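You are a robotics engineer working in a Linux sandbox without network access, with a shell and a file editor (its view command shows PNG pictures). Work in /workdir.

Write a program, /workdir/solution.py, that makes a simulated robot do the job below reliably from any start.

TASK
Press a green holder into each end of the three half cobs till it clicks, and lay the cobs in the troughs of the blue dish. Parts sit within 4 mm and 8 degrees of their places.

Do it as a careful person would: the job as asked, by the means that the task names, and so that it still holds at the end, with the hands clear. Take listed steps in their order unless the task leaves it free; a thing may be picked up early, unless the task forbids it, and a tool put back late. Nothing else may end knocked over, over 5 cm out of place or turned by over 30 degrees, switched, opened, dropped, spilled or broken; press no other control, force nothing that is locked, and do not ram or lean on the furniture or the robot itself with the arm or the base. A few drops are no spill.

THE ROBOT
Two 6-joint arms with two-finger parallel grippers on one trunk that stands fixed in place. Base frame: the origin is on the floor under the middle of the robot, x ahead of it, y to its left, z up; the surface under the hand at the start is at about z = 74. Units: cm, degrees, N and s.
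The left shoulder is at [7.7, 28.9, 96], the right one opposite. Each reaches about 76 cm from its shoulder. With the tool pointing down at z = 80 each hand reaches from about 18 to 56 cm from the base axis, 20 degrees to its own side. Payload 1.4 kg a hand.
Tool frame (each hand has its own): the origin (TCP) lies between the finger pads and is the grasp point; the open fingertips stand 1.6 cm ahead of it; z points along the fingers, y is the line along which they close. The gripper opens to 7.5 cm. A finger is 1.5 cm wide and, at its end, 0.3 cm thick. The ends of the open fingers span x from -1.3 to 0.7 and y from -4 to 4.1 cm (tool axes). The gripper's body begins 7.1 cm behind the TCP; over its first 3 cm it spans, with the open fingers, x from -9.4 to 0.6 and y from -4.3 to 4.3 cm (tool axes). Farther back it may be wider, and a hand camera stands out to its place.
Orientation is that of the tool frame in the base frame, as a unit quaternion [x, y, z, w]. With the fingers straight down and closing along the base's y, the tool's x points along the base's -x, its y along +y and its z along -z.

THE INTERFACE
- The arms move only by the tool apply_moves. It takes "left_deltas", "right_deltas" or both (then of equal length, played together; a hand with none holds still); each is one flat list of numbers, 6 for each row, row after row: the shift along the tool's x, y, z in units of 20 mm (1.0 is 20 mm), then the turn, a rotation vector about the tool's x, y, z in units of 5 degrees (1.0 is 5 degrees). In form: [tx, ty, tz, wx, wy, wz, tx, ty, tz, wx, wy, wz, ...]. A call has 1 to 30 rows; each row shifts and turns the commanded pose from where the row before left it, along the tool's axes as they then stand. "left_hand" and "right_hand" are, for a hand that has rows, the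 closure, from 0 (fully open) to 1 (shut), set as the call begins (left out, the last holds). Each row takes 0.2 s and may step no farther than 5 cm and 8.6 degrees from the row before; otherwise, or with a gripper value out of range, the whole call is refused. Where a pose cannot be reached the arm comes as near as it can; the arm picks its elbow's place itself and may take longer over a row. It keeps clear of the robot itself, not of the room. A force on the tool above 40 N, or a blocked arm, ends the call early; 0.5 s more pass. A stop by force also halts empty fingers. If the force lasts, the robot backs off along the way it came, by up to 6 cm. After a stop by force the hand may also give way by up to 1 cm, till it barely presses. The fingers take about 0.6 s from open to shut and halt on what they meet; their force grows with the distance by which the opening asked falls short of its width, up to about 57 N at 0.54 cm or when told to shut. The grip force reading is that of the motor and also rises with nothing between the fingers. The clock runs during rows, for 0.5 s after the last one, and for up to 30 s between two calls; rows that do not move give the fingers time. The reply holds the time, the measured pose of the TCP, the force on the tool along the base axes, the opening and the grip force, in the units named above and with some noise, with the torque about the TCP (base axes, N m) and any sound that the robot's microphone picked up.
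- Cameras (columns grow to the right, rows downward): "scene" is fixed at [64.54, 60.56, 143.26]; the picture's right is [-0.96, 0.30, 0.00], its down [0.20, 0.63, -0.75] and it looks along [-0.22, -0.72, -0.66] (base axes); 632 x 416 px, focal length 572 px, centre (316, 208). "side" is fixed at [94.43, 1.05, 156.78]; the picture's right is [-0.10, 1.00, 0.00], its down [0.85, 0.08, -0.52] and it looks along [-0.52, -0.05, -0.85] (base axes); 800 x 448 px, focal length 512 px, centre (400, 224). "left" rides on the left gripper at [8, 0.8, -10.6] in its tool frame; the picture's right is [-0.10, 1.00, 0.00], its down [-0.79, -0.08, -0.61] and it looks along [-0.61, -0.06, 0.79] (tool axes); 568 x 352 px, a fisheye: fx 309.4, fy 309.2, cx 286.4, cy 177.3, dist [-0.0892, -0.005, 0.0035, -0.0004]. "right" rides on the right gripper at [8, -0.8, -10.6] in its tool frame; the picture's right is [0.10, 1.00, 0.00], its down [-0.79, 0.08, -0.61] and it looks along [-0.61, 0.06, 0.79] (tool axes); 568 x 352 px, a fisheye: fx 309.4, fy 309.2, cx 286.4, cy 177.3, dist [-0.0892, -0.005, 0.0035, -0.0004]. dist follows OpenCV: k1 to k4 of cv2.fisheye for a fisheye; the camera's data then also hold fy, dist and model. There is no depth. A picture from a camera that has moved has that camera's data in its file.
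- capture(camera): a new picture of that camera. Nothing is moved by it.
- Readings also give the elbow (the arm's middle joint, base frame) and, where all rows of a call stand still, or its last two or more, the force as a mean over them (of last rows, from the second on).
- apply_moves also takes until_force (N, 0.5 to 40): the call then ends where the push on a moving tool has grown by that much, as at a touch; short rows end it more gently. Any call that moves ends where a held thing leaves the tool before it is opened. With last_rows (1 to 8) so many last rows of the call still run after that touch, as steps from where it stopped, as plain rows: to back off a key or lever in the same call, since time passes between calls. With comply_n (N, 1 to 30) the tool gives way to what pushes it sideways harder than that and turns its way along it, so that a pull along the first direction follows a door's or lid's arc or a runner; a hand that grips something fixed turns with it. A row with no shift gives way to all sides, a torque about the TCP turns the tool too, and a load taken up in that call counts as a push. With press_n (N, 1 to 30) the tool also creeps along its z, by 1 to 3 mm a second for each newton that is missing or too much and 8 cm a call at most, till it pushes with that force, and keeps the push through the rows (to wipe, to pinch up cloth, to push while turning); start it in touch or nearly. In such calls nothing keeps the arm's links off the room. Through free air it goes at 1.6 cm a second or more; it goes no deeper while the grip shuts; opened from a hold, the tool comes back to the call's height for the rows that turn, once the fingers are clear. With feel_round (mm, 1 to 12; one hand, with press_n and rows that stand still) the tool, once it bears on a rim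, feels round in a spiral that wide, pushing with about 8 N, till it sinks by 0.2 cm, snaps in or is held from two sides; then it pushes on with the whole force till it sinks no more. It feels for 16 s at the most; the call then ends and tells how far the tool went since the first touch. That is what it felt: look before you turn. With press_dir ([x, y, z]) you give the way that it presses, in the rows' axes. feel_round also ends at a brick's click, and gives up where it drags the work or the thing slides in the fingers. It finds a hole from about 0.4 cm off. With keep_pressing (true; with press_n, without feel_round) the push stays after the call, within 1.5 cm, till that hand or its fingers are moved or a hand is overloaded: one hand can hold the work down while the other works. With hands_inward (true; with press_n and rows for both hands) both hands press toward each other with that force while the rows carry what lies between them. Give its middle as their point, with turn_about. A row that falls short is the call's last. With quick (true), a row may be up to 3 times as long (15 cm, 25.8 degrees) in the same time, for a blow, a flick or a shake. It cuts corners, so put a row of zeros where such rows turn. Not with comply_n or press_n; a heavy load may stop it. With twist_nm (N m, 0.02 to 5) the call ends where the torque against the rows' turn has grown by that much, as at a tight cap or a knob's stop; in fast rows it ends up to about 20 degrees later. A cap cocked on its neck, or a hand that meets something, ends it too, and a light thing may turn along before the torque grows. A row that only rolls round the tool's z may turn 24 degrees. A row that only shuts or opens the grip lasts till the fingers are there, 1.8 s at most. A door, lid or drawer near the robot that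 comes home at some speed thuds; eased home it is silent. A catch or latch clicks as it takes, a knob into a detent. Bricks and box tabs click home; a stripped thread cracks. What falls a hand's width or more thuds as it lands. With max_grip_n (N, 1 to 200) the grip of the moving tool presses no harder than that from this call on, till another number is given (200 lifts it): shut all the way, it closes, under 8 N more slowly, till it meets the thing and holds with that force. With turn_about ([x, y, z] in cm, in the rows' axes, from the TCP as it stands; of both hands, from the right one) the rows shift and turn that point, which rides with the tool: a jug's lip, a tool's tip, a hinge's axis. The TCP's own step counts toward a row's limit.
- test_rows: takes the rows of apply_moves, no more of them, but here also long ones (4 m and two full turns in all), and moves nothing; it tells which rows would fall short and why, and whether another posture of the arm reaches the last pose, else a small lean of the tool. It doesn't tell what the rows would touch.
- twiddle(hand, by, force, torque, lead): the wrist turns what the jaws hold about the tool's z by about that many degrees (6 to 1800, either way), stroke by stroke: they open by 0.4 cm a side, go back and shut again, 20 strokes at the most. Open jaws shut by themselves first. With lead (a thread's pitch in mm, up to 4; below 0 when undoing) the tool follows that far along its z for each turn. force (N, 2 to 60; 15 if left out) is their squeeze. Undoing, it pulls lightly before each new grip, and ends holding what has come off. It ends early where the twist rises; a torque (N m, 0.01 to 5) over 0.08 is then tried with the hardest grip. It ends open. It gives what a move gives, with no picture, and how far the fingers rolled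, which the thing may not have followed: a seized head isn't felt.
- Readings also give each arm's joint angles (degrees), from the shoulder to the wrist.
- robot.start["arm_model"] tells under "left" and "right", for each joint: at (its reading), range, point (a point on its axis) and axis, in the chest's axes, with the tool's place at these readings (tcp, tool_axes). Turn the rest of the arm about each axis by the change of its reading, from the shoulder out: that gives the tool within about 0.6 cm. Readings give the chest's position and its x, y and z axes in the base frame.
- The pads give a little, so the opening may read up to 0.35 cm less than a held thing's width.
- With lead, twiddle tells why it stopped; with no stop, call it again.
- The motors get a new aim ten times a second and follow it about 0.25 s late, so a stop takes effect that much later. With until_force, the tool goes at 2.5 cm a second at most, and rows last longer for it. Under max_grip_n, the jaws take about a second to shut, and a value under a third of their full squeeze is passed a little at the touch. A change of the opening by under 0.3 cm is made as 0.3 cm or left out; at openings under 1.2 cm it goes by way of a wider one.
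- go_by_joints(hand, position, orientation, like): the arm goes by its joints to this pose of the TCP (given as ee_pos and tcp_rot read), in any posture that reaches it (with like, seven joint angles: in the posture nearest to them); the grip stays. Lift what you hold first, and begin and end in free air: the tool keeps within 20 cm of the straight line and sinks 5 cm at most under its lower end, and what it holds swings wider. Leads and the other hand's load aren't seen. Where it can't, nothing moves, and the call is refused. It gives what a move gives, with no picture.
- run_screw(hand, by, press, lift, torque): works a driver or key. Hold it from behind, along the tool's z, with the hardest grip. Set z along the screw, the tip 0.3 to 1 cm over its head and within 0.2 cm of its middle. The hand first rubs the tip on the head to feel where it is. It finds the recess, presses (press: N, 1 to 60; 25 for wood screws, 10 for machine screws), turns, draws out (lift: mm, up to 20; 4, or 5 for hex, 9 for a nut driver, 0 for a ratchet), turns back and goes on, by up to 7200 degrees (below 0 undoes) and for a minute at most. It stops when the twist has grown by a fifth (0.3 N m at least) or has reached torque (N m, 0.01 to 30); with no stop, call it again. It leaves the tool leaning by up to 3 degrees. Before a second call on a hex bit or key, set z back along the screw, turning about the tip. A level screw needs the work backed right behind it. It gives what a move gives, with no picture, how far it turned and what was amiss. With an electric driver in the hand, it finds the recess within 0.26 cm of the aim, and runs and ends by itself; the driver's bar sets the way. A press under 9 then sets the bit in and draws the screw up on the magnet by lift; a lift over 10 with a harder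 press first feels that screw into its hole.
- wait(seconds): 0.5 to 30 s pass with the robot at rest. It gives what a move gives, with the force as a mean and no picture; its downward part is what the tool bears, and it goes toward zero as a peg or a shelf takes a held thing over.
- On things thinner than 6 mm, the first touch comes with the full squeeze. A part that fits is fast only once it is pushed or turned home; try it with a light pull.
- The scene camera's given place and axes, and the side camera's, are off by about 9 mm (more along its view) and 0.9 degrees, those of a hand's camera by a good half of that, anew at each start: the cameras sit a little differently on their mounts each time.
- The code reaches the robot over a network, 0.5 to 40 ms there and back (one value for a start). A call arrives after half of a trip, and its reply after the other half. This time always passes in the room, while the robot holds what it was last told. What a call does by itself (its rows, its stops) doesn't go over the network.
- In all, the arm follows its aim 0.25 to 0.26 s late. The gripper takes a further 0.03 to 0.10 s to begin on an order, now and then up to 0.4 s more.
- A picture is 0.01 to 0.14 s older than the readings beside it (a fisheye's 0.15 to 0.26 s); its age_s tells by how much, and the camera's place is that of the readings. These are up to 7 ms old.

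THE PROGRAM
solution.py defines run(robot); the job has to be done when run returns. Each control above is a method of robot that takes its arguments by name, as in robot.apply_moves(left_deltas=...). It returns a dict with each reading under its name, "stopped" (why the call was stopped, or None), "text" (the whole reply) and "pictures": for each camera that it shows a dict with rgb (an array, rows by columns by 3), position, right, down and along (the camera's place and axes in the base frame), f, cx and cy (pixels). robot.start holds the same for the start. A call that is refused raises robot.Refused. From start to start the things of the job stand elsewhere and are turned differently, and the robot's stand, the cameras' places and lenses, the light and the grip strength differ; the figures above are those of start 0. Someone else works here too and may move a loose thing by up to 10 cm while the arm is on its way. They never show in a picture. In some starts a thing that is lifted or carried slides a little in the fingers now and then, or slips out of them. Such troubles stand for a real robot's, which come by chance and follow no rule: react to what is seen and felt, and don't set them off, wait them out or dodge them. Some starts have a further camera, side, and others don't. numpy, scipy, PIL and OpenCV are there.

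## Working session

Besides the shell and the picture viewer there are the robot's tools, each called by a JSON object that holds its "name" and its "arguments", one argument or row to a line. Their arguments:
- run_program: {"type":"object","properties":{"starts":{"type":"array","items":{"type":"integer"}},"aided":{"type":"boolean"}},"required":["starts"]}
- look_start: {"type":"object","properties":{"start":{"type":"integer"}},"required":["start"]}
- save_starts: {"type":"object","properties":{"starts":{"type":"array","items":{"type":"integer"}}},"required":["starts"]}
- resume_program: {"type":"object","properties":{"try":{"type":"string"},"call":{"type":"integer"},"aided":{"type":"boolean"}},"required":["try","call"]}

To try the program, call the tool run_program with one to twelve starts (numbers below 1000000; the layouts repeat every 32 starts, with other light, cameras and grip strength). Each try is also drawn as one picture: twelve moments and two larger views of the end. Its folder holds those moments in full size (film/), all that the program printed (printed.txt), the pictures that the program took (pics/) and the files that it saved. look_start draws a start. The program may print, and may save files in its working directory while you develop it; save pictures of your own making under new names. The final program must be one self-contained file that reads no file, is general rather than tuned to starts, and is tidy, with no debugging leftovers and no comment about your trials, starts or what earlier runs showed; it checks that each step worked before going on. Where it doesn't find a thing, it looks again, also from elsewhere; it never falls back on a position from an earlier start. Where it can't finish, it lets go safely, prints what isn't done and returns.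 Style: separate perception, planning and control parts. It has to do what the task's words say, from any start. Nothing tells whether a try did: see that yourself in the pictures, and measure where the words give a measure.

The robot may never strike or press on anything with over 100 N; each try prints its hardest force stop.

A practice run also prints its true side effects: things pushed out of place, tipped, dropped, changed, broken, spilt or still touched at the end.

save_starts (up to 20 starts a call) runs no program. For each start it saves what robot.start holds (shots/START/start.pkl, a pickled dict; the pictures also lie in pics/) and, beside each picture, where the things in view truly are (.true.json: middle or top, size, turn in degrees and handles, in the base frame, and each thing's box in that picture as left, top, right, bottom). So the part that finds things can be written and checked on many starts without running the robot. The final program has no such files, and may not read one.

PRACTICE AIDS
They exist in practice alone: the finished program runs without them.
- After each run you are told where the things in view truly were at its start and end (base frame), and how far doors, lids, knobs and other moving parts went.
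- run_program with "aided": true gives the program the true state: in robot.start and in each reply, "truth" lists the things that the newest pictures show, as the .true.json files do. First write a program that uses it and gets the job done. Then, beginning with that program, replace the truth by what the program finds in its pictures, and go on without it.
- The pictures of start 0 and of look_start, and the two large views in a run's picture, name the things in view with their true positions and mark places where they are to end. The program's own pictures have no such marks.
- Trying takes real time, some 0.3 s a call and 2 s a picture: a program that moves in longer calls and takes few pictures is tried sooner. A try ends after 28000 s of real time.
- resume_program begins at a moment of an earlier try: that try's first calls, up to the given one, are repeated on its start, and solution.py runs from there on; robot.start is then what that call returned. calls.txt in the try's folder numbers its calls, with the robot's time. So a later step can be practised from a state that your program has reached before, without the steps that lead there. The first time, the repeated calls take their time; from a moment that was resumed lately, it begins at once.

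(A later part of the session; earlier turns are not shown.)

```bash
cd /workdir && sed -n 420,720p parts/p2_see.py
```

```text
        points = transform(place, local)
        visible = picture.within(pixels) & on_outline(kind, local)
        if visible.sum() >= 4:
            visible[visible] = ~hidden(picture.pose[:3, 3], points[visible], screen, .12 if shrink < .3 else .3)
        if visible.sum() < 4:
            return None
        points, pixels, normals = points[visible], pixels[visible], normals[visible]
        gradient = (picture.gradients(points) * normals[:, None]).sum(-1)
        rows = np.c_[gradient, np.cross(points, gradient)] @ slopes
        tolerance = max(1.5, roughness * np.linalg.norm(gradient, axis=1).mean())
        doubt = np.sqrt(((rows @ self.filter.covariance) * rows).sum(1).max())
        reach = round(max(2 * tolerance, shrink * min(3 * doubt, .1 * length, 40)))
        offsets, found = picture.edges(kind, pixels, normals, reach)
        receding = gradient @ (place[:3, 3] - picture.pose[:3, 3])
        return Edges(rows[found], offsets[found], receding[found], reach, len(points),
                     (abs(offsets[found]) < tolerance).sum())

    def age(self, picture):
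        """The play in a joint is another one the farther the arm has moved since the last picture."""
        for arm, (readings, _) in picture.postures.items():
            keep = np.exp(-np.linalg.norm(readings - self.seen_at[arm]) / .5)
            arm.play.value = arm.play.value * keep
            self.filter.loosen(arm.play, PLAY_SPREAD * np.sqrt(1.01 - keep ** 2), keep)
            self.seen_at[arm] = readings

    def evidence(self, picture, holes, shrink, tally, doubted):
        """Yields (rows, weights, offsets) of what a picture shows, and tallies the edges matched for each thing."""
        (_, camera_slopes), tools = self.place_robot(picture)
        tally.clear()
        for thing, kind, place, slopes, screen in self.marks(picture, tools):
            roughness = (ROUGHNESS if thing and thing.arm else LYING_ROUGHNESS).get(kind, 0)
            edges = self.trace(picture, kind, place, slopes - camera_slopes, screen, roughness, shrink)
            if edges:
                tally[thing] = tally.get(thing, 0) + np.array([edges.matched, edges.visible])
                if thing not in doubted and len(edges.offsets) >= 4:
                    yield edges.rows, edges.weights(picture.is_close_up(thing)), edges.offsets
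        placed = self.placed(tools)
        for cob, end, pixel in holes:
            place, slopes = placed[cob]
            point = (place @ mouth(end))[None, :3, 3]
            gradient = picture.gradients(point)[0].T
            yield (np.c_[gradient, np.cross(point, gradient)] @ (slopes - camera_slopes),
                   np.eye(2) / (HOLE_NOISE * np.linalg.norm(gradient[0])) ** 2, pixel - picture.pixels(point)[0])

    def observe(self, picture):
        """Refines everything by a picture, and notes which things it confirms."""
        self.age(picture)
        holes, tally, doubted = self.find_holes(picture), {}, set()
        saved = self.filter.save()
        for _ in range(2):
            self.filter.restore(saved)
            self.filter.update(lambda shrink: self.evidence(picture, holes, shrink, tally, doubted), SHRINKING)
            wrong = {thing for thing, (matched, visible) in tally.items() if matched < .4 * visible and thing}
            if wrong <= doubted:
                break
            doubted |= wrong
        self.place_robot(picture)
        for thing in self.things:
            matched, visible = tally.get(thing, (0, 0))
            thing.match = matched / visible if visible >= 8 else np.nan
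            if thing.match > .55:
                thing.misses = 0
                if thing.kind is HOLDER and thing.arm is None:
                    self.find_pin(picture, thing)
            elif thing.match < .3:
                thing.misses += 1

    def observe_load(self, picture, thing):
        """The same, but gives up the known place of a thing in the hand if it has clearly slid."""
        self.age(picture)
        saved, before = self.save(), thing.pose.value
        self.filter.loosen(thing.pose, SLIDING_SPREAD)
        self.observe(picture)
        slide, whole = (to_step(inverse(pose) @ thing.pose.value) for pose in (before, thing.gripped))
        slight = np.linalg.norm(slide[:3]) < .2 and np.linalg.norm(slide[3:]) < 4 * DEG
        if slight or np.linalg.norm(whole[3:]) > LARGEST_SWIVEL[thing.kind] and not thing.match > .92:
            self.restore(saved)
            self.observe(picture)

    def save(self):
        return self.filter.save(), {thing: (thing.misses, thing.pin_votes) for thing in self.things}

    def restore(self, saved):
        """Takes back what pictures have told since the state was saved."""
        self.filter.restore(saved[0])
        for thing, counts in saved[1].items():
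            thing.misses, thing.pin_votes = counts

    def find_pin(self, picture, holder):
        """Weighs on which end of a holder the picture shows the pin, and turns the holder round if need be."""
        screen = [body for bodies in picture.robot.values() for body in bodies] + [(HOLDER.solids[0], holder.place())]
        screen += [body for thing in self.things if thing is not holder and thing.kind is not DISH
                   for body in thing.bodies()]
        contrast = {}
        for end in (-1, 1):
            points = transform(holder.place(), grid(end * np.linspace(2.2, 3.6, 9), [0], [0]))
            pixels = picture.pixels(points)
            if (picture.within(pixels).all() and np.linalg.norm(pixels[-1] - pixels[0]) > 5
                    and not hidden(picture.pose[:3, 3], points, screen, .15).any()):
                contrast[end] = picture.thin_line(points)
        holder.pin_votes += sum(end * (value - .04) for end, value in contrast.items())
        if holder.pin_votes < 0:
            holder.pin_votes *= -1
            holder.pose.value = holder.pose.value @ rot(Z, np.pi)
            self.filter.loosen(holder.pose, spread((.15, .15, .01), (.05, .05, 3)), 0)

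    # ---- finding things

    def colour_share(self, kind, pictures, points):
        """For each point, the share of the pictures that could show it which have the kind's colour there.

        Cobs may lie in the dish, so their colour speaks for the dish too.
        """
        coloured, views = np.zeros(len(points)), np.zeros(len(points))
        covering = [thing for thing in self.things if thing is not self.dish and (thing.arm or kind is not DISH)]
        for picture in pictures:
            pixels = picture.pixels(points)
            seen = np.flatnonzero(picture.within(pixels))
            placed = self.placed(self.place_robot(picture)[1])
            screen = [body for thing in covering for body in thing.bodies(placed[thing][0])]
            screen += [body for bodies in picture.robot.values() for body in bodies]
            seen = seen[~hidden(picture.pose[:3, 3], points[seen], screen, .3)]
            views[seen] += 1
            coloured[seen] += picture.shows(kind, pixels[seen]) + .6 * (kind is DISH) * picture.shows(COB, pixels[seen])
        return coloured / (views + .2)

    def search(self, kind, pictures):
        """Poses on the table, best first, at which the pictures agree on something of the kind's colour and size."""
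        cell = .5 if kind is DISH else .3
        middle, half = ((45, 0), 80) if kind is DISH else (self.dish.place()[:2, 3], 45)
        xs, ys = (np.arange(centre - half, centre + half, cell) for centre in middle)
        points = np.stack(np.broadcast_arrays(xs[:, None], ys, TABLE + kind.half_size[Z]), -1)
        share = np.zeros(points.shape[:2], np.float32)
        near = self.outside(points, self.patch) < ROAMING if self.all_seen else share == 0
        share[near] = self.colour_share(kind, pictures, points[near])
        size, rim = np.array(kind.half_size[:2]), .3 * kind.half_size[Y] + .5
        steps = np.arange(1, (np.linalg.norm(size) + rim) / cell + 2) * cell
        steps = np.r_[-steps[::-1], 0, steps]
        turns = np.arange(0, 180, 6) * DEG
        scores = []
        for turn in turns:
            local = np.stack(np.meshgrid(steps, steps, indexing='ij'), -1) @ rot(Z, turn)[:2, :2]
            beyond = (abs(local) - size).max(-1)
            inside, around = beyond < -.2, (beyond > .3) & (beyond < rim + .3)
            scores.append(cv2.filter2D(share, -1, inside / inside.sum() - around / around.sum()))
        score, turn = np.max(scores, 0), turns[np.argmax(scores, 0)]
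        poses = []
        for _ in range(kind.count + 3):
            best = np.unravel_index(score.argmax(), score.shape)
            if score[best] < .35:
                break
            poses.append(shift(*points[best]) @ rot(Z, turn[best]))
            local = transform(inverse(poses[-1]), points)[..., :2]
            score[(abs(local) < size + .8 * size.min()).all(-1)] = 0
        return poses

    def lacks(self, kind):
        return [thing for thing in self.missing if thing.kind is kind]

    def take_up(self, kind, place, pictures):
        """Supposes that a missing thing, the one that was last nearest, lies at this place."""
        thing = min(self.lacks(kind), key=lambda thing: np.linalg.norm(thing.place()[:3, 3] - place[:3, 3]))
        if len(thing.holders) == 1:
            handle = transform(*thing.holders.values(), grid((-1, 0, 1), [0], [0]))
            place = max((place, place @ rot(Z, np.pi)),
                        key=lambda pose: self.colour_share(HOLDER, pictures, transform(pose, handle)).sum())
        elif place[:3, X] @ thing.place()[:3, X] < 0:
            place = place @ rot(Z, np.pi)
        self.put(thing, place)
        thing.pin_votes, thing.pin_looks = 0.0, 0
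        self.missing.remove(thing)
        self.things.append(thing)
        return thing

    def support(self, place, pictures):
        """How well the pictures would bear out the missing dish at about this place."""
        saved, matches = self.save(), []
        self.take_up(DISH, place, pictures)
        for picture in pictures:
            self.observe(picture)
            matches.append(self.dish.match)
        self.lose(self.dish)
        self.restore(saved)
        return np.nansum(np.array(matches) - .4)

    def find(self, pictures, kinds=(DISH, COB, HOLDER)):
        """Takes up those missing things whose colour and edges the pictures show."""
        for kind in kinds:
            places = self.search(kind, pictures) if self.lacks(kind) else []
            if kind is DISH and self.lacks(kind):
                places += [self.dish.place()] * self.all_seen
                places = sorted(places, key=lambda place: self.support(place, pictures))[-1:]
            while places and self.lacks(kind):
                supposed = [self.take_up(kind, places.pop(0), pictures) for _ in self.lacks(kind)[:len(places)]]
                values, covariance = self.filter.save()
                misses = {thing: thing.misses for thing in self.things}
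                self.confirm(pictures, supposed)
                for thing, count in misses.items():
                    thing.misses = min(thing.misses, count)
                if set(supposed) & set(self.things):
                    values = self.filter.save()[0]
                self.filter.restore((values, covariance))

    def confirm(self, pictures, things):
        """Refines everything by the pictures, and drops those of the things that they do not bear out."""
        matches = []
        for picture in pictures:
            self.observe(picture)
            matches.append([thing.match for thing in things])
        for thing, values in zip(things, np.transpose(matches)):
            if (values > .55).sum() <= (values < .3).sum():
                self.lose(thing)
        for thing in things[::-1]:
            if thing in self.things and self.is_double(thing):
                self.lose(thing)

    def is_double(self, thing):
        """Whether a thing's middle lies inside another of its kind."""
        others = [(kind.solids[0], other.place() @ local) for other in self.things if other is not thing
                  for kind, local in other.parts() if kind is thing.kind]
        return clearance(np.r_[thing.place()[:3, 3], 0][None], others) < .4

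    def start_over(self):
        """Keeps the present values as a first guess but forgets how sure they were."""
        self.filter.covariance = self.prior.copy()

    # ---- the room

    @staticmethod
    def outside(points, region):
        """How far points lie outside a convex region of the floor plan; negative inside."""
        return (points[..., :2] @ region[:, :2].T + region[:, 2]).max(-1)

    def dish_ahead(self):
        """The dish's pose on the table, turned so that its y points away from the robot."""
        dish = self.dish.place()
        return shift(*dish[:2, 3], TABLE) @ rot(Z, heading(dish) + (0 if dish[:2, Y] @ dish[:2, 3] > 0 else np.pi))

    def around_dish(self):
        """Points of the table from whose views all of the parts can be seen."""
        return list(transform(self.dish_ahead(), np.array([(0, -4, 0), (-15, -12, 0), (-16, 3, 0), (0, -12, 0),
                                                           (16, 3, 0), (16, -12, 0), (0, 0, 0)], float)))

    def patch_points(self, step):
        low, high = self.footprints.min(0), self.footprints.max(0)
        points = grid(np.arange(low[X], high[X], step), np.arange(low[Y], high[Y], step))
        return points[self.outside(points, self.patch) < -2]

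    def map_patch(self):
        """The table surely spans the places where things have lain; the arms stay near that patch and the robot."""
        lying = balls_of([body for thing in self.things if thing.arm is None for body in thing.bodies()])
        rim = lathe([(0, 1)], 8)[:, 1:]
        points = np.r_[self.footprints, (lying[:, None, :2] + rim * lying[:, None, 3:]).reshape(-1, 2)]
        hull = ConvexHull(points)
        self.footprints, self.patch = points[hull.vertices], hull.equations
        self.all_seen |= not self.missing
        around = (self.footprints[:, None] + 13 * rim).reshape(-1, 2)
        self.fence = ConvexHull(np.r_[around, grid((-25, 40), (-52, 52))]).equations

    def find_leaflet(self, pictures):
        """Walls off the leaflet that leans back behind the dish, at the plane on which the pictures agree best."""
        base = self.dish_ahead()
        options = grid(np.arange(11.5, 21, .5), np.arange(-14, 15, 2) * DEG)
        feet = base @ shift(y=options[:, 0]) @ rot(Z, options[:, 1])
        sheet = transform(feet @ rot(X, -LEAFLET_LEAN), grid(np.arange(-17, 17, .8), [0], np.arange(2, 22, .8)))
        middle = sheet[len(sheet) // 2]
        total, squares, views = np.zeros((3,) + sheet.shape[:2])
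        for picture in pictures:
            screen = [body for bodies in picture.robot.values() for body in bodies]
            seen = picture.within(picture.pixels(middle)) & ~hidden(picture.pose[:3, 3], middle, screen, 1)
            ink = cv2.GaussianBlur(np.log(picture.light), None, 1.5)
            ink = sample(ink - cv2.GaussianBlur(ink, None, 12), picture.pixels(sheet[:, seen])).clip(-.3, .3)
            total[:, seen] += ink
            squares[:, seen] += ink ** 2
            views[:, seen] += 1
        agreement = (total ** 2 - squares).sum(1) / ((squares * (views - 1)).sum(1) + 1e-6)
        self.wall_off(feet[agreement.argmax()] if agreement.max() > .25 else base @ shift(y=options[0, 0]))

    def wall_off(self, foot):
        """Forbids the room behind the leaflet's foot, and beside it behind the farthest part."""
        lying = transform(inverse(foot), balls_of([body for thing in self.things for body in thing.bodies()]))
        self.fixtures = []
        for span in ((-80, -18), (-18, 18), (18, 80)):
            before = lying[(lying[:, X] > span[0] - 2) & (lying[:, X] < span[1] + 2)]
            back = (before[:, Y] + before[:, 3]).max(initial=-1.5) + 1
            self.fixtures.append((box(span, (0, 60), (-40, 36)), foot @ shift(y=back) @ rot(X, -LEAFLET_LEAN)))


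def read_pose(reply, arm):
    """The tool's pose as the robot reports it."""
    pose = shift(*reply[arm.name + '_ee_pos'])
    pose[:3, :3] = Rotation.from_quat(reply[arm.name + '_tcp_rot']).as_matrix()
    return pose
```

```bash
cd /workdir && cat parts/p4_act.py | sed -n 1,350p
```

```text
# ======================================================================================
# Control: moving the arms, and the steps of the job
# ======================================================================================

ROW_UNITS = np.r_[[2.0] * 3, [5 * DEG] * 3]
ROWS_PER_CALL = 30
ROW_TURN = 7.5 * DEG
FREE_PACE, CAREFUL_PACE = 3.2, 1.0      # cm for each row
NO_PUSH = np.zeros(3)
RAKE_FORCE = 1.8
SURE_OF_PIN = .5
MOST_TRIM = np.radians([1, 1, 1.3, 3.5, 3.5, 3.5])
CLOSE_GAP = 1.3                         # between pin and cob for the last look
POKES = np.array([(0, 0, 0), (0, 0, 0), (0, 0, .3), (0, 0, -.3), (0, .3, 0), (0, -.3, 0)])


class Driver:
    """Plays joint angles on the robot as rows, and keeps the scene's readings up to date."""

    def __init__(self, robot, scene):
        self.robot, self.scene = robot, scene
        self.aims = {arm: arm.readings for arm in scene.arms}       # what is commanded, as readings
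        self.goals = {arm: arm.joints() for arm in scene.arms}      # the true joints that this is meant to give
        self.trims = {arm: np.zeros(6) for arm in scene.arms}       # what friction asks for on top
        self.adrift = []                                            # arms whose command is not exactly known

    def capture(self, camera):
        return self.scene.picture(camera, self.robot.capture(camera=camera)['pictures'][camera])

    def give(self, arm, joints, push=NO_PUSH):
        """How far the joints yield to the load that the hand carries and to a push that it gives."""
        frames = arm.frames(joints)
        local, weight = (arm.load.pose.value[:3, 3], arm.load.kind.weight) if arm.load else (TIP, 0)
        return joint_torques(frames, transform(frames[-1], local[None])[..., 0, :], push + weight * UP) / STIFFNESS

    def aim(self, arm, joints, push=NO_PUSH):
        """The readings to command so that the joints truly stand at these angles while the hand pushes."""
        bend = FLEX_SHARE * (self.give(arm, joints, push) - self.give(arm, joints))
        aim = joints - arm.error(joints - arm.zero.value) + self.give(arm, joints, push) + bend + self.trims[arm]
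        return np.clip(aim, JOINT_LOW, JOINT_HIGH)

    def rows(self, corners, pace):
        """Aims, one for each row, that lead the arms (arm -> aims) through their corners in step."""
        ways = {arm: np.r_[[self.aims[arm]], aims] for arm, aims in corners.items()}
        counts = 1
        for arm, way in ways.items():
            tools = link_frames(arm.nominal_root, np.linspace(way[:-1], way[1:], 9))[-1]
            steps = inverse(tools[:-1]) @ tools[1:]
            turns = np.arccos(np.clip((np.trace(steps, axis1=-2, axis2=-1) - 2) / 2, -1, 1))
            need = np.maximum(np.linalg.norm(steps[..., :3, 3], axis=-1) / pace, turns / ROW_TURN).max(0) * 8
            counts = np.maximum(counts, np.ceil(need).astype(int))
        return {arm: np.concatenate([np.linspace(first, last, count + 1)[1:]
                                     for first, last, count in zip(way, way[1:], counts)]) for arm, way in ways.items()}

    def play(self, corners, pace=CAREFUL_PACE, **options):
        """Moves the arms through aims and lets them come to rest; returns what was heard."""
        paths = self.rows({arm: np.r_[aims, [aims[-1]] * 2] for arm, aims in corners.items()}, pace)
        count = len(next(iter(paths.values())))
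        paths = {arm: paths.get(arm, np.tile(self.aims[arm], (count, 1))) for arm in self.scene.arms}
        heard = ''
        for first in range(0, count, ROWS_PER_CALL):
            stretches = {arm: path[first:first + ROWS_PER_CALL] for arm, path in paths.items()}
            for arm, aims in stretches.items():
                tools = link_frames(arm.nominal_root, np.r_[[self.aims[arm]], aims])[-1]
                steps = [to_step(step) / ROW_UNITS for step in inverse(tools[:-1]) @ tools[1:]]
                options[arm.name + '_deltas'] = np.round(steps, 9).ravel().tolist()
            try:
                reply = self.robot.apply_moves(**options)
            except self.robot.Refused as refusal:
                self.goals = {arm: arm.joints() for arm in paths}
                raise Trouble(f'a move was refused: {refusal}') from refusal
            self.aims.update({arm: aims[-1] for arm, aims in stretches.items()})
            self.scene.read(reply)
            heard += ''.join(line for line in reply['text'].split('\n') if line.startswith('heard'))
            short = re.search(r'out of reach.*?row (\d+).*', reply['text'])
            if reply['stopped'] or short:
                for arm, aims in stretches.items():
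                    self.take_over(arm, arm.readings if reply['stopped'] else aims[:int(short[1])][-1])
                self.adrift = [] if reply['stopped'] else list(paths)
                raise Trouble(reply['stopped'] or short[0])
        return heard

    def take_over(self, arm, aim):
        """Goes on from where a call has ended early: after a stop the robot aims at the pose that it has."""
        self.aims[arm], self.goals[arm], self.trims[arm] = aim, arm.joints(), np.zeros(6)

    def anchor(self, arm):
        """Commands the pose that the arm has in free air as a whole, so that rows start from a known one again."""
        self.take_over(arm, self.aim(arm, arm.joints()))
        tool = link_frames(arm.nominal_root, self.aims[arm])[-1]
        try:
            self.scene.read(self.robot.go_by_joints(hand=arm.name, position=tool[:3, 3].tolist(),
                                                    orientation=Rotation.from_matrix(tool[:3, :3]).as_quat().tolist()))
            self.adrift.remove(arm)
        except self.robot.Refused as refusal:
            print('Trouble:', refusal)

    def follow(self, arm, corners, opening=None):
        """Goes through free air by the corners of a way, pausing at each so as not to cut it."""
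        self.trims[arm] = np.zeros(6)
        if arm in self.adrift:
            self.anchor(arm)
        self.goals[arm] = corners[-1]
        options = {} if opening is None else {arm.name + '_hand': 1 - opening / FULL_OPENING}
        self.play({arm: np.repeat(self.aim(arm, np.array(corners)), 2, 0)[:-1]}, FREE_PACE, **options)
        if np.abs(arm.joints() - corners[-1]).max() > 7 * DEG:
            self.goals[arm] = arm.joints()
            raise Trouble(f'the {arm.name} arm did not get to where it was sent')

    def line(self, arm, tool, push=NO_PUSH, pace=CAREFUL_PACE):
        """Takes the tool along a straight line."""
        start = arm.tool(self.goals[arm])
        step = to_step(inverse(start) @ tool)
        shares = np.linspace(0, 1, int(np.linalg.norm(step[:3]) / pace) + 2)[1:]
        joints = arm.solve(np.array([start @ from_step(share * step) for share in shares]))
        if arm.slack(joints).min() < -DEG:
            raise Trouble(f'the {arm.name} arm cannot go straight on')
        self.goals[arm] = joints[-1]
        return self.play({arm: self.aim(arm, joints, push)}, 1.3 * pace)

    def settle(self, arm, tolerance):
        """Trims the aim till the hand, in free air, stands at its goal in spite of the joints' friction."""
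        goal = self.goals[arm]
        for leniency in np.linspace(1, 2.5, 8):
            miss = to_step(inverse(arm.tool()) @ arm.tool(goal))
            if np.linalg.norm(miss * (1, 1, 1, 5, 5, 5)) < tolerance * leniency:
                return
            self.trims[arm] = np.clip(self.trims[arm] + .6 * (goal - arm.joints()), -MOST_TRIM, MOST_TRIM)
            self.play({arm: [self.aim(arm, goal)]})
        if np.linalg.norm((arm.tool() - arm.tool(goal))[:3, 3]) > .55:
            self.trims[arm] = np.zeros(6)
            raise Trouble(f'something is in the way of the {arm.name} hand')

    def grip(self, arm, opening):
        """Sets the fingers; they squeeze the harder the more the opening falls short of what they hold."""
        arm.asked_opening = opening
        self.play({arm: [self.aims[arm]] * 3}, **{arm.name + '_hand': 1 - opening / FULL_OPENING})


class Press:
    """Pushes a holder and a cob together along their axis.

    The joints are soft, so each arm aims beyond its place by what they yield to the force.
    Places of the pin's tip are given from the mouth of the hole, with x pointing into it.
    """

    def __init__(self, driver, cob_arm, pin_arm, seat):
        self.driver, self.cob_arm, self.pin_arm = driver, cob_arm, pin_arm
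        self.mouth = seat @ inverse(SEATED)
        self.axes = (cob_arm.load.place() @ self.mouth)[:3, :3]
        self.holding, self.start = driver.goals[cob_arm], pin_arm.tool(driver.goals[pin_arm])
        self.force, self.clicked = 0.0, False
        self.first = self.aimed = self.tip()

    def tip(self):
        """Where the tip is, allowing for the unread bend of the links."""
        places = []
        for arm, force in ((self.cob_arm, -self.force), (self.pin_arm, self.force)):
            joints = arm.joints()
            bend = self.driver.give(arm, joints, force * self.axes[:, X]) - self.driver.give(arm, joints)
            places.append(arm.tool(joints - FLEX_SHARE * bend) @ arm.load.pose.value)
        return (inverse(places[0] @ self.mouth) @ places[1] @ shift(PIN_TIP))[:3, 3]

    def push(self, force, tip):
        """Aims at a force and a place of the tip; returns where that has got to."""
        driver = self.driver
        count = 3 + int(abs(force - self.force) / 2)
        pushes = np.linspace(self.force, force, count)[1:, None] * self.axes[:, X]
        moves = (np.linspace(self.aimed, tip, count)[1:] - self.first) @ self.axes.T
        pressing = self.pin_arm.solve(shift(*moves.T) @ self.start)
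        self.force, self.aimed, driver.goals[self.pin_arm] = force, np.array(tip), pressing[-1]
        heard = driver.play({self.pin_arm: driver.aim(self.pin_arm, pressing, pushes),
                             self.cob_arm: driver.aim(self.cob_arm, self.holding, -pushes)})
        self.clicked |= 'snap' in heard or 'click' in heard
        return self.tip()

    def taken_over(self):
        """The same press, begun anew from where the arms stand after a trouble."""
        if self.driver.goals[self.cob_arm] is self.holding:
            return self
        press = Press(self.driver, self.cob_arm, self.pin_arm, self.mouth @ SEATED)
        press.clicked = self.clicked
        return press

    def touch(self, offset):
        """Steps the tip onto the cob along the camera's line of sight, on which errors of distance do not matter."""
        camera = self.pin_arm.tool() @ self.driver.scene.cameras[self.pin_arm.name].value
        sight = ((self.pin_arm.load.place() @ shift(PIN_TIP))[:3, 3] - camera[:3, 3]) @ self.axes
        sight /= max(sight[X], np.linalg.norm(sight) * .7)
        trim = np.zeros(3)
        for depth in np.arange(-.9, 1, .3):
            tip = self.push(0, offset + depth * sight + trim)
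            if depth > 0 and tip[X] < depth - .5:
                break
            trim += (offset + tip[X] * sight - tip) * (0, 1, 1)
        return tip

    def advance(self, force, origin):
        """Pushes on along the axis through a point."""
        tip = self.push(force, (np.clip(self.tip()[X] + .15, origin[X], PIN_DEPTH + .5), *origin[1:]))
        if tip[X] > PIN_DEPTH + 1.3 or np.linalg.norm((tip - origin)[1:]) > .9 + force / 40:
            raise Trouble('the holder slid off the cob')
        return tip

    def enter(self, offset, most_force):
        """Feeds the pin in with a light push; False, with the pin drawn back, if it bears on the cob's face instead."""
        touched = self.touch(offset)
        for force in range(2, most_force + 1, 2):
            if self.advance(force, touched)[X] > touched[X] + .6 or self.clicked:
                return True
        self.push(0, touched)
        return self.push(0, touched - (CLOSE_GAP, 0, 0))[X] > touched[X] - .3

    def drive_home(self):
        entered = self.tip()
        while not self.clicked and self.force < PRESS_FORCE + 2:
            self.advance(self.force + 2, entered)
        self.push(0, self.tip())
        self.push(0, self.tip())

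    def withdraw(self):
        """Draws the pin clear, pulling if the hole holds it; False if it sits fast."""
        stuck = self.push(0, self.tip())
        clear = (min(stuck[X], 0) - CLOSE_GAP, *stuck[1:])
        for force in range(0, -13, -2):
            if self.push(force, clear)[X] < clear[X] + .7:
                self.push(0, clear)
                return True
        self.push(0, stuck)
        return False


class Job:
    """Decides from the state of the scene what comes next, does it, and checks it."""

    def __init__(self, robot):
        self.scene = Scene(robot.start)
        self.planner = Planner(self.scene)
        self.driver = Driver(robot, self.scene)
        self.surveyed = False
        self.hunts = 0          # in a row that left something missing
        self.reviews = 0        # of all places, when no next step was found

    # ---- moving about

    def make_way(self, arm, postures):
        """Sends the other arm aside if it is near any of the postures."""
        planner, other = self.planner, self.scene.other(arm)
        needed = [body for joints in postures for body in planner.reach_of(arm, joints)]
        if clearance(balls_of(planner.reach_of(other)), needed) < ARMS_APART:
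            for place in planner.waiting_places(other, needed)[:6]:
                way = planner.route(other, place)
                if way is not None:
                    return self.driver.follow(other, way[1:])

    def travel(self, arm, goal, then=(), opening=None):
        """Brings the arm to a posture, with room for those that follow it."""
        self.make_way(arm, [goal, *then])
        way = self.planner.route(arm, goal)
        if way is None:
            self.make_way(arm, [*np.linspace(arm.joints(), goal, 6), *then])
            way = self.planner.route(arm, goal)
        if way is None:
            raise Trouble(f'no free way for the {arm.name} arm')
        self.driver.follow(arm, way[1:], opening)

    def hover(self, arm, tool, opening=None):
        self.travel(arm, arm.solve(shift(z=HOVER) @ tool), [arm.solve(tool)], opening)

    def descend(self, arm, tool):
        for height, tolerance in ((.8, .1), (0, .12)):
            self.driver.line(arm, shift(z=height) @ tool)
            self.driver.settle(arm, tolerance)

    def feel_for_table(self, arm, tool):
        """Lets the fingertips, which stand just above the table, sink lightly onto it."""
        lower = shift(z=-.8) @ tool
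        if arm.slack(arm.solve(lower)) > 0:
            self.driver.line(arm, lower)
        else:
            self.driver.line(arm, tool, push=-UP)

    def rise(self, arm):
        """Lifts the hand straight up, as far as the arm allows."""
        tools = shift(z=np.linspace(0, HOVER, 11)) @ arm.tool(self.driver.goals[arm])
        able = np.cumprod(arm.slack(arm.solve(tools)) > 0).sum()
        if able > 1:
            self.driver.line(arm, tools[able - 1])

    # ---- looking

    def look(self, arm):
        picture = self.driver.capture(arm.name)
        self.scene.observe(picture)
        return picture

    def look_at(self, arm, target):
        """A picture, in a list, of a point from a new side; none if the arm finds no such place."""
        posture = self.planner.view(arm, target)
        way = None if posture is None else self.planner.route(arm, posture)
        if way is None:
            return []
        self.driver.follow(arm, way[1:], None if arm.load else FULL_OPENING)
        return [self.look(arm)]

    def look_closer(self, target):
        """The same, by whichever arm is better placed for it."""
        arm = min(self.scene.arms, key=lambda arm: np.linalg.norm(target - arm.root.value[:3, 3]) + 30 * bool(arm.load))
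        return self.look_at(arm, target) or self.look_at(self.scene.other(arm), target)

    def look_round(self):
        for camera in self.scene.cameras:
            self.scene.observe(self.driver.capture(camera))

    def to_rest(self, arm):
        self.travel(arm, rest(arm))

    def survey(self):
        """Finds the dish, then learns the arms' true geometry and the places of all things from views round it."""
        scene, driver = self.scene, self.driver
        pictures = []
        for swing in (0, 25, -25):
            for arm in scene.arms:
                driver.follow(arm, [rest(arm, swing)], FULL_OPENING)
            pictures += [driver.capture(camera) for camera in (scene.cameras if swing else scene.fixed)]
            scene.find(pictures if swing else pictures[:1], [DISH])
            if scene.dish in scene.things:
                break
        else:
            raise Trouble('the dish was not found')
        scene.confirm(pictures, [])
        scene.map_patch()
        scene.find_leaflet(pictures)
        for arm in scene.arms:
            for target in scene.around_dish():
                pictures += self.look_at(arm, target)
            self.to_rest(arm)
        scene.find(pictures)
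        scene.start_over()
        scene.confirm(pictures, list(scene.things))
        if scene.dish in scene.missing:
            raise Trouble('the dish was not found')
        scene.map_patch()
        scene.find_leaflet(pictures)
        self.surveyed = True

    def hunt(self):
        """Looks for the missing things: from where the cameras are, then where they were last, then all round."""
        scene = self.scene
        self.hunts += 1
```

```bash
cd /workdir && cat parts/p4_act.py | sed -n 350,700p
```

```text
        self.hunts += 1
        pictures = [self.driver.capture(camera) for camera in scene.cameras]
        targets = [thing.place()[:3, 3] for thing in scene.missing if thing.place()[Z, 3] > TABLE][:2] * 2
        for target in [None, *targets, *scene.around_dish()]:
            if target is not None:
                pictures = pictures[-4:] + self.look_closer(target)
            scene.find(pictures)
            if not scene.missing:
                self.hunts = 0
                break
        scene.confirm(pictures, [])
        scene.map_patch()

    def look_for_pin(self, holder):
        holder.pin_looks += 1
        self.look_closer(holder.place()[:3, 3])

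    def check_lying(self, arm, thing, tolerance=1.0):
        """Makes sure from close by that a thing lies where it is thought to."""
        scene = self.scene
        scene.unsettle(thing)
        pictures, matches = [], []
        for camera in [arm.name] + scene.fixed * (thing is scene.dish):
            pictures.append(self.driver.capture(camera))
            scene.observe(pictures[-1])
            matches.append(thing.match)
        if not (all(not match < .5 for match in matches) if thing is scene.dish else matches[0] > .7):
            before = thing.place()
            scene.lose(thing)
            scene.find(pictures, [thing.kind])
            if thing in scene.missing or np.linalg.norm((thing.place() - before)[:3, 3]) > tolerance:
                raise Trouble(f'a {thing.kind.name} is not where it was')
            scene.observe(pictures[0])

    def check_held(self, arm, look=False):
        """Makes sure that the hand still holds its load; for a cob, or if asked, also sees how."""
        thing = arm.load
        if not arm.holds():
            raise Trouble(f'the {arm.name} hand does not hold its {thing.kind.name}')
        if look or thing.kind is COB:
            self.scene.observe_load(self.driver.capture(arm.name), thing)

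    # ---- taking and leaving things

    def take(self, arm, thing, grip):
        scene, driver = self.scene, self.driver
        thing.failures += 1
        self.hover(arm, upright(thing.place()) @ grip.tool, grip.opening)
        before = thing.place()
        self.check_lying(arm, thing)
        if before[:3, X] @ thing.place()[:3, X] < 0:
            if thing.kind is HOLDER:
                raise Trouble('the holder lies the other way round')
            scene.turn_round(thing)
        tool = upright(thing.place()) @ grip.tool
        if not np.isfinite(self.planner.rate(arm, tool[None], np.array([grip.opening]),
                                             self.planner.obstacles([thing]), leeway=True)[0]):
            raise Trouble(f'no room to grip the {thing.kind.name}')
        self.descend(arm, tool)
        if thing.kind is HOLDER:
            self.feel_for_table(arm, tool)
        driver.grip(arm, grip.shut)
        scene.attach(thing, arm)
        thing.roll = inverse(upright(thing.place())) @ thing.place()
        self.rise(arm)
        self.check_held(arm)
        thing.failures -= 1

    def leave(self, arm, place):
        """Sets the load down at a place, and sees where it has come to lie."""
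        scene, driver, thing = self.scene, self.driver, arm.load
        self.descend(arm, shift(z=.25) @ place @ inverse(thing.pose.value))
        driver.line(arm, place @ inverse(thing.pose.value), push=-.7 * thing.kind.weight * UP)
        scene.detach(arm)
        driver.grip(arm, release_opening(thing))
        self.rise(arm)
        self.check_lying(arm, thing)

    def carry(self, arm, place):
        self.hover(arm, place @ inverse(arm.load.pose.value))
        self.check_held(arm)
        shunned = self.planner.shunned
        self.planner.shunned = shunned + arm.load.bodies(place)
        self.leave(arm, place)
        self.planner.shunned = shunned

    def set_aside(self, arm):
        """Puts the load down on a free spot of the table."""
        place = self.planner.resting_place(arm)
        if place is None:
            raise Trouble(f'no room to put the {arm.load.kind.name} down')
        self.carry(arm, place)

    def rake(self, holder, arms):
        """Draws a holder that no grip reaches nearer, with the back of a finger; False if no arm can."""
        scene, driver = self.scene, self.driver
        rake = self.planner.rake(holder, arms)
        if rake is None:
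            return False
        holder.failures += 1
        arm, pull, before = rake.arm, shift(*rake.pull), holder.place()
        driver.grip(arm, 3)
        self.travel(arm, arm.solve(shift(z=RAKE_HOVER) @ rake.tool), arm.solve(np.array([rake.tool, pull @ rake.tool])))
        self.check_lying(arm, holder)
        tool = shift(*(holder.place() - before)[:3, 3]) @ rake.tool
        driver.grip(arm, 0)
        driver.line(arm, shift(z=.5) @ tool)
        driver.settle(arm, .15)
        for place, force in ((tool, RAKE_FORCE), (pull @ tool, RAKE_FORCE), (pull @ tool, 0)):
            driver.line(arm, place, push=-force * UP)
        scene.put(holder, shift(*.9 * rake.pull) @ holder.place())
        self.rise(arm)
        driver.grip(arm, 3)
        self.check_lying(arm, holder, np.inf)
        if np.linalg.norm((holder.place() - before)[:3, 3]) > 2:
            holder.failures -= 1
        return True

    def relay(self, thing, taker, grips, givers):
        """Moves a thing so that the taker can grip it, or nearer to that; False if no arm can."""
        move = self.planner.relay(thing, taker, grips, givers)
        if move:
            giver, grip, spot = move
            self.take(giver, thing, grip)
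            self.carry(giver, spot @ thing.roll)
        return bool(move)

    def fetch_holder(self, taker, givers):
        """Brings one more holder to where the taker can grip it for pressing; False if none can be."""
        ready = [holder for holder, _ in self.planner.ready_holders(taker)]
        others = sorted((holder for holder in self.scene.loose(HOLDER) if holder not in ready), key=lambda holder:
                        np.linalg.norm(holder.place()[:3, 3] - taker.root.value[:3, 3]) + 20 * holder.failures)
        return (any(self.relay(holder, taker, PRESS_GRIPS, givers) for holder in others)
                or any(self.rake(holder, givers) for holder in others if holder.failures < 8))

    # ---- pressing a holder in

    def line_up(self, cob_arm, pin_arm, seat):
        """Looks at cob and holder, and brings the pin onto the cob's axis, close before the hole."""
        for arm in (cob_arm, pin_arm):
            self.check_held(arm, look=True)
        target = cob_arm.load.place() @ seat @ shift(-PIN_DEPTH - CLOSE_GAP)
        self.driver.line(pin_arm, target @ inverse(pin_arm.load.pose.value))

    def insert(self, cob_arm, pin_arm, seat):
        """Finds the hole and presses the holder home; if that fails, the pin is drawn clear again."""
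        self.line_up(cob_arm, pin_arm, seat)
        for offset in POKES:
            self.line_up(cob_arm, pin_arm, seat)
            press = Press(self.driver, cob_arm, pin_arm, seat)
            try:
                if not press.enter(offset, 12 if pin_arm.load.failures > 1 else 8):
                    continue
                press.drive_home()
            except Trouble as trouble:
                print('Trouble:', trouble)
                if not (cob_arm.holds() and pin_arm.holds()):
                    return False
                press = press.taken_over()
            return press.clicked or not press.withdraw()
        return False

    def press(self, cob_arm, pin_arm):
        scene, driver = self.scene, self.driver
        cob, holder = cob_arm.load, pin_arm.load
        holder.failures += 1
        for thing in (cob, holder):
            thing.presses += 1
        ends = [end for end in (-1, 1) if end not in cob.holders]
        found = self.planner.meeting(cob_arm, pin_arm, ends) or self.planner.meeting(cob_arm, pin_arm, ends, ANY_ROLL)
        if found is None:
            raise Trouble('the hands cannot meet with these grips')
        end, meeting = found
        apart = lambda: cob.place() @ meeting.seat @ shift(-STANDOFF) @ inverse(holder.pose.value)
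        self.travel(cob_arm, cob_arm.solve(meeting.cob @ inverse(cob.pose.value)))
        way = self.planner.route(pin_arm, pin_arm.solve(apart()))
        if way is None:
            raise Trouble('no free way to the cob')
        driver.follow(pin_arm, way[1:])
        seated = self.insert(cob_arm, pin_arm, meeting.seat)
        if seated:
            scene.join(cob, end, meeting.seat, pin_arm)
            driver.grip(pin_arm, 3.2)
        driver.line(pin_arm, apart())
        if not seated:
            raise Trouble('the holder did not click in')

    # ---- the whole job

    def lay(self, arm):
        scene, cob = self.scene, arm.load
        place = self.planner.laying_place(arm)
        if place is None:
            cob.failures += 1
            return self.set_aside(arm)
        local = inverse(scene.dish.place()) @ place
        self.hover(arm, place @ inverse(cob.pose.value))
        self.check_held(arm)
        self.check_lying(arm, scene.dish)
        cob.layings += 1
        self.leave(arm, scene.dish.place() @ local)

    def go_on(self, cob_arm):
        """The next step with the cob that an arm holds; after a failed press, things are gripped anew."""
        pin_arm = self.scene.other(cob_arm)
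        if len(cob_arm.load.holders) == 2:
            self.lay(cob_arm)
        elif pin_arm.load and pin_arm.load.presses:
            self.set_aside(pin_arm)
        elif pin_arm.load:
            self.press(cob_arm, pin_arm)
        elif cob_arm.load.presses >= 2:
            cob_arm.load.failures += 1
            self.set_aside(cob_arm)
        elif ready := self.planner.ready_holders(pin_arm):
            self.take(pin_arm, *ready[0])
        elif not self.fetch_holder(pin_arm, [pin_arm]):
            self.set_aside(cob_arm)

    def gather(self):
        """The next step toward having all holders within reach of a grip; False if there is none."""
        scene, planner = self.scene, self.planner
        far = [holder for holder in planner.beyond_grip() if holder.failures < 8]
        free = [arm for arm in scene.arms if not arm.load]
        blockers = planner.blockers(far)
        for thing in blockers:
            takers = [(arm, grips) for arm, cob, grips in planner.jobs() if cob is thing][:2]
            takers += [(arm, PRESS_GRIPS if thing.kind is HOLDER else COB_GRIPS) for arm in scene.arms]
            if thing.failures < 4 and any(self.relay(thing, arm, grips, free) for arm, grips in takers):
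                return True
        return any(self.bring_in(holder, free) for holder in far)

    def bring_in(self, holder, arms):
        """Moves a holder from a poor place: by a grip if that is easy or nothing else will do, or else by raking."""
        lift = lambda: any(self.relay(holder, taker, PRESS_GRIPS, arms) for taker in self.scene.arms)
        return self.planner.ease_of_grip(holder) > 0 and lift() or self.rake(holder, arms) or lift()

    def begin(self):
        """The next step toward holding a cob, with holders ready for it; False if there is none."""
        for arm, cob, grips in self.planner.jobs():
            other = self.scene.other(arm)
            free = [hand for hand in self.scene.arms if not hand.load]
            ready = len(self.planner.ready_holders(other)) + bool(other.load)
            direct = self.planner.grips(arm, cob, grips)
            if arm.load:
                self.set_aside(arm)
            elif ready + len(cob.holders) < 2 and self.fetch_holder(other, free):
                pass
            elif not ready and len(cob.holders) < 2:
                continue
            elif direct:
                self.take(arm, cob, direct[min(cob.failures, len(direct) - 1)])
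            elif not self.relay(cob, arm, grips, free):
                continue
            return True
        return False

    def step(self):
        """Does the next thing; False when nothing is left to do."""
        scene = self.scene
        for thing in [thing for thing in scene.things if thing.arm is None and thing.misses >= 2]:
            scene.lose(thing)
        cob_arms = [arm for arm in scene.arms if arm.load and arm.load.kind is COB]
        unsure = [holder for holder in scene.loose(HOLDER) if holder.pin_votes < SURE_OF_PIN and holder.pin_looks < 4]
        if not self.surveyed:
            self.survey()
        elif scene.missing and self.hunts < 2:
            self.hunt()
        elif unsure:
            self.look_for_pin(unsure[0])
        elif cob_arms:
            self.go_on(cob_arms[0])
        elif not (self.gather() or self.begin()):
            return self.review()
        return True

    def clear_hands(self):
        for arm in self.scene.arms:
            if arm.load:
                self.set_aside(arm)
            self.to_rest(arm)

    def review(self):
        """Frees the hands and takes a last look; True if there is something to look for or to put right."""
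        scene = self.scene
        self.clear_hands()
        self.look_round()
        doubtful = [thing for thing in scene.loose(HOLDER) + scene.loose(COB)
                    if thing.misses >= 2 or thing.kind is HOLDER or not scene.is_done(thing)]
        if self.reviews >= 3 or not (doubtful or scene.lacks(COB)):
            return False
        self.reviews, self.hunts = self.reviews + 1, 0
        for thing in doubtful:
            scene.lose(thing)
        return True

    def recover(self):
        """Notes what the hands have lost, gets them clear of the table, and looks whether things have moved."""
        scene = self.scene
        for arm in scene.arms:
            if arm.load and not arm.holds():
                opening = release_opening(arm.load)
                scene.lose(arm.load)
                self.driver.grip(arm, max(opening, arm.opening))
            if arm.tool()[Z, 3] < TABLE + HOVER:
                self.rise(arm)
        self.look_round()

    def persist(self, step, most_steps):
        """Repeats a step, and recovers from troubles, till it returns False; True if it came to that."""
        in_a_row = 0
        for _ in range(most_steps):
            try:
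                if in_a_row:
                    self.recover()
                if not step():
                    return True
                in_a_row = 0
            except Trouble as trouble:
                print('Trouble:', trouble)
                in_a_row += 1
                if in_a_row > 8:
                    break
        return False

    def report(self):
        scene = self.scene
        faults = [f'a cob has {len(cob.holders)} of its 2 holders and lies {scene.misfit(cob)[0]:.1f} cm off a trough'
                  for cob in scene.things if cob.kind is COB and not scene.is_done(cob)]
        faults += [f'a {thing.kind.name} was not found' for thing in scene.missing]
        print('Not done: ' + '; '.join(faults) if faults else 'Done.')

    def run(self):
        if not self.persist(self.step, 90) and self.surveyed:
            self.persist(self.clear_hands, 5)
        self.report()


def run(robot):
    Job(robot).run()
```

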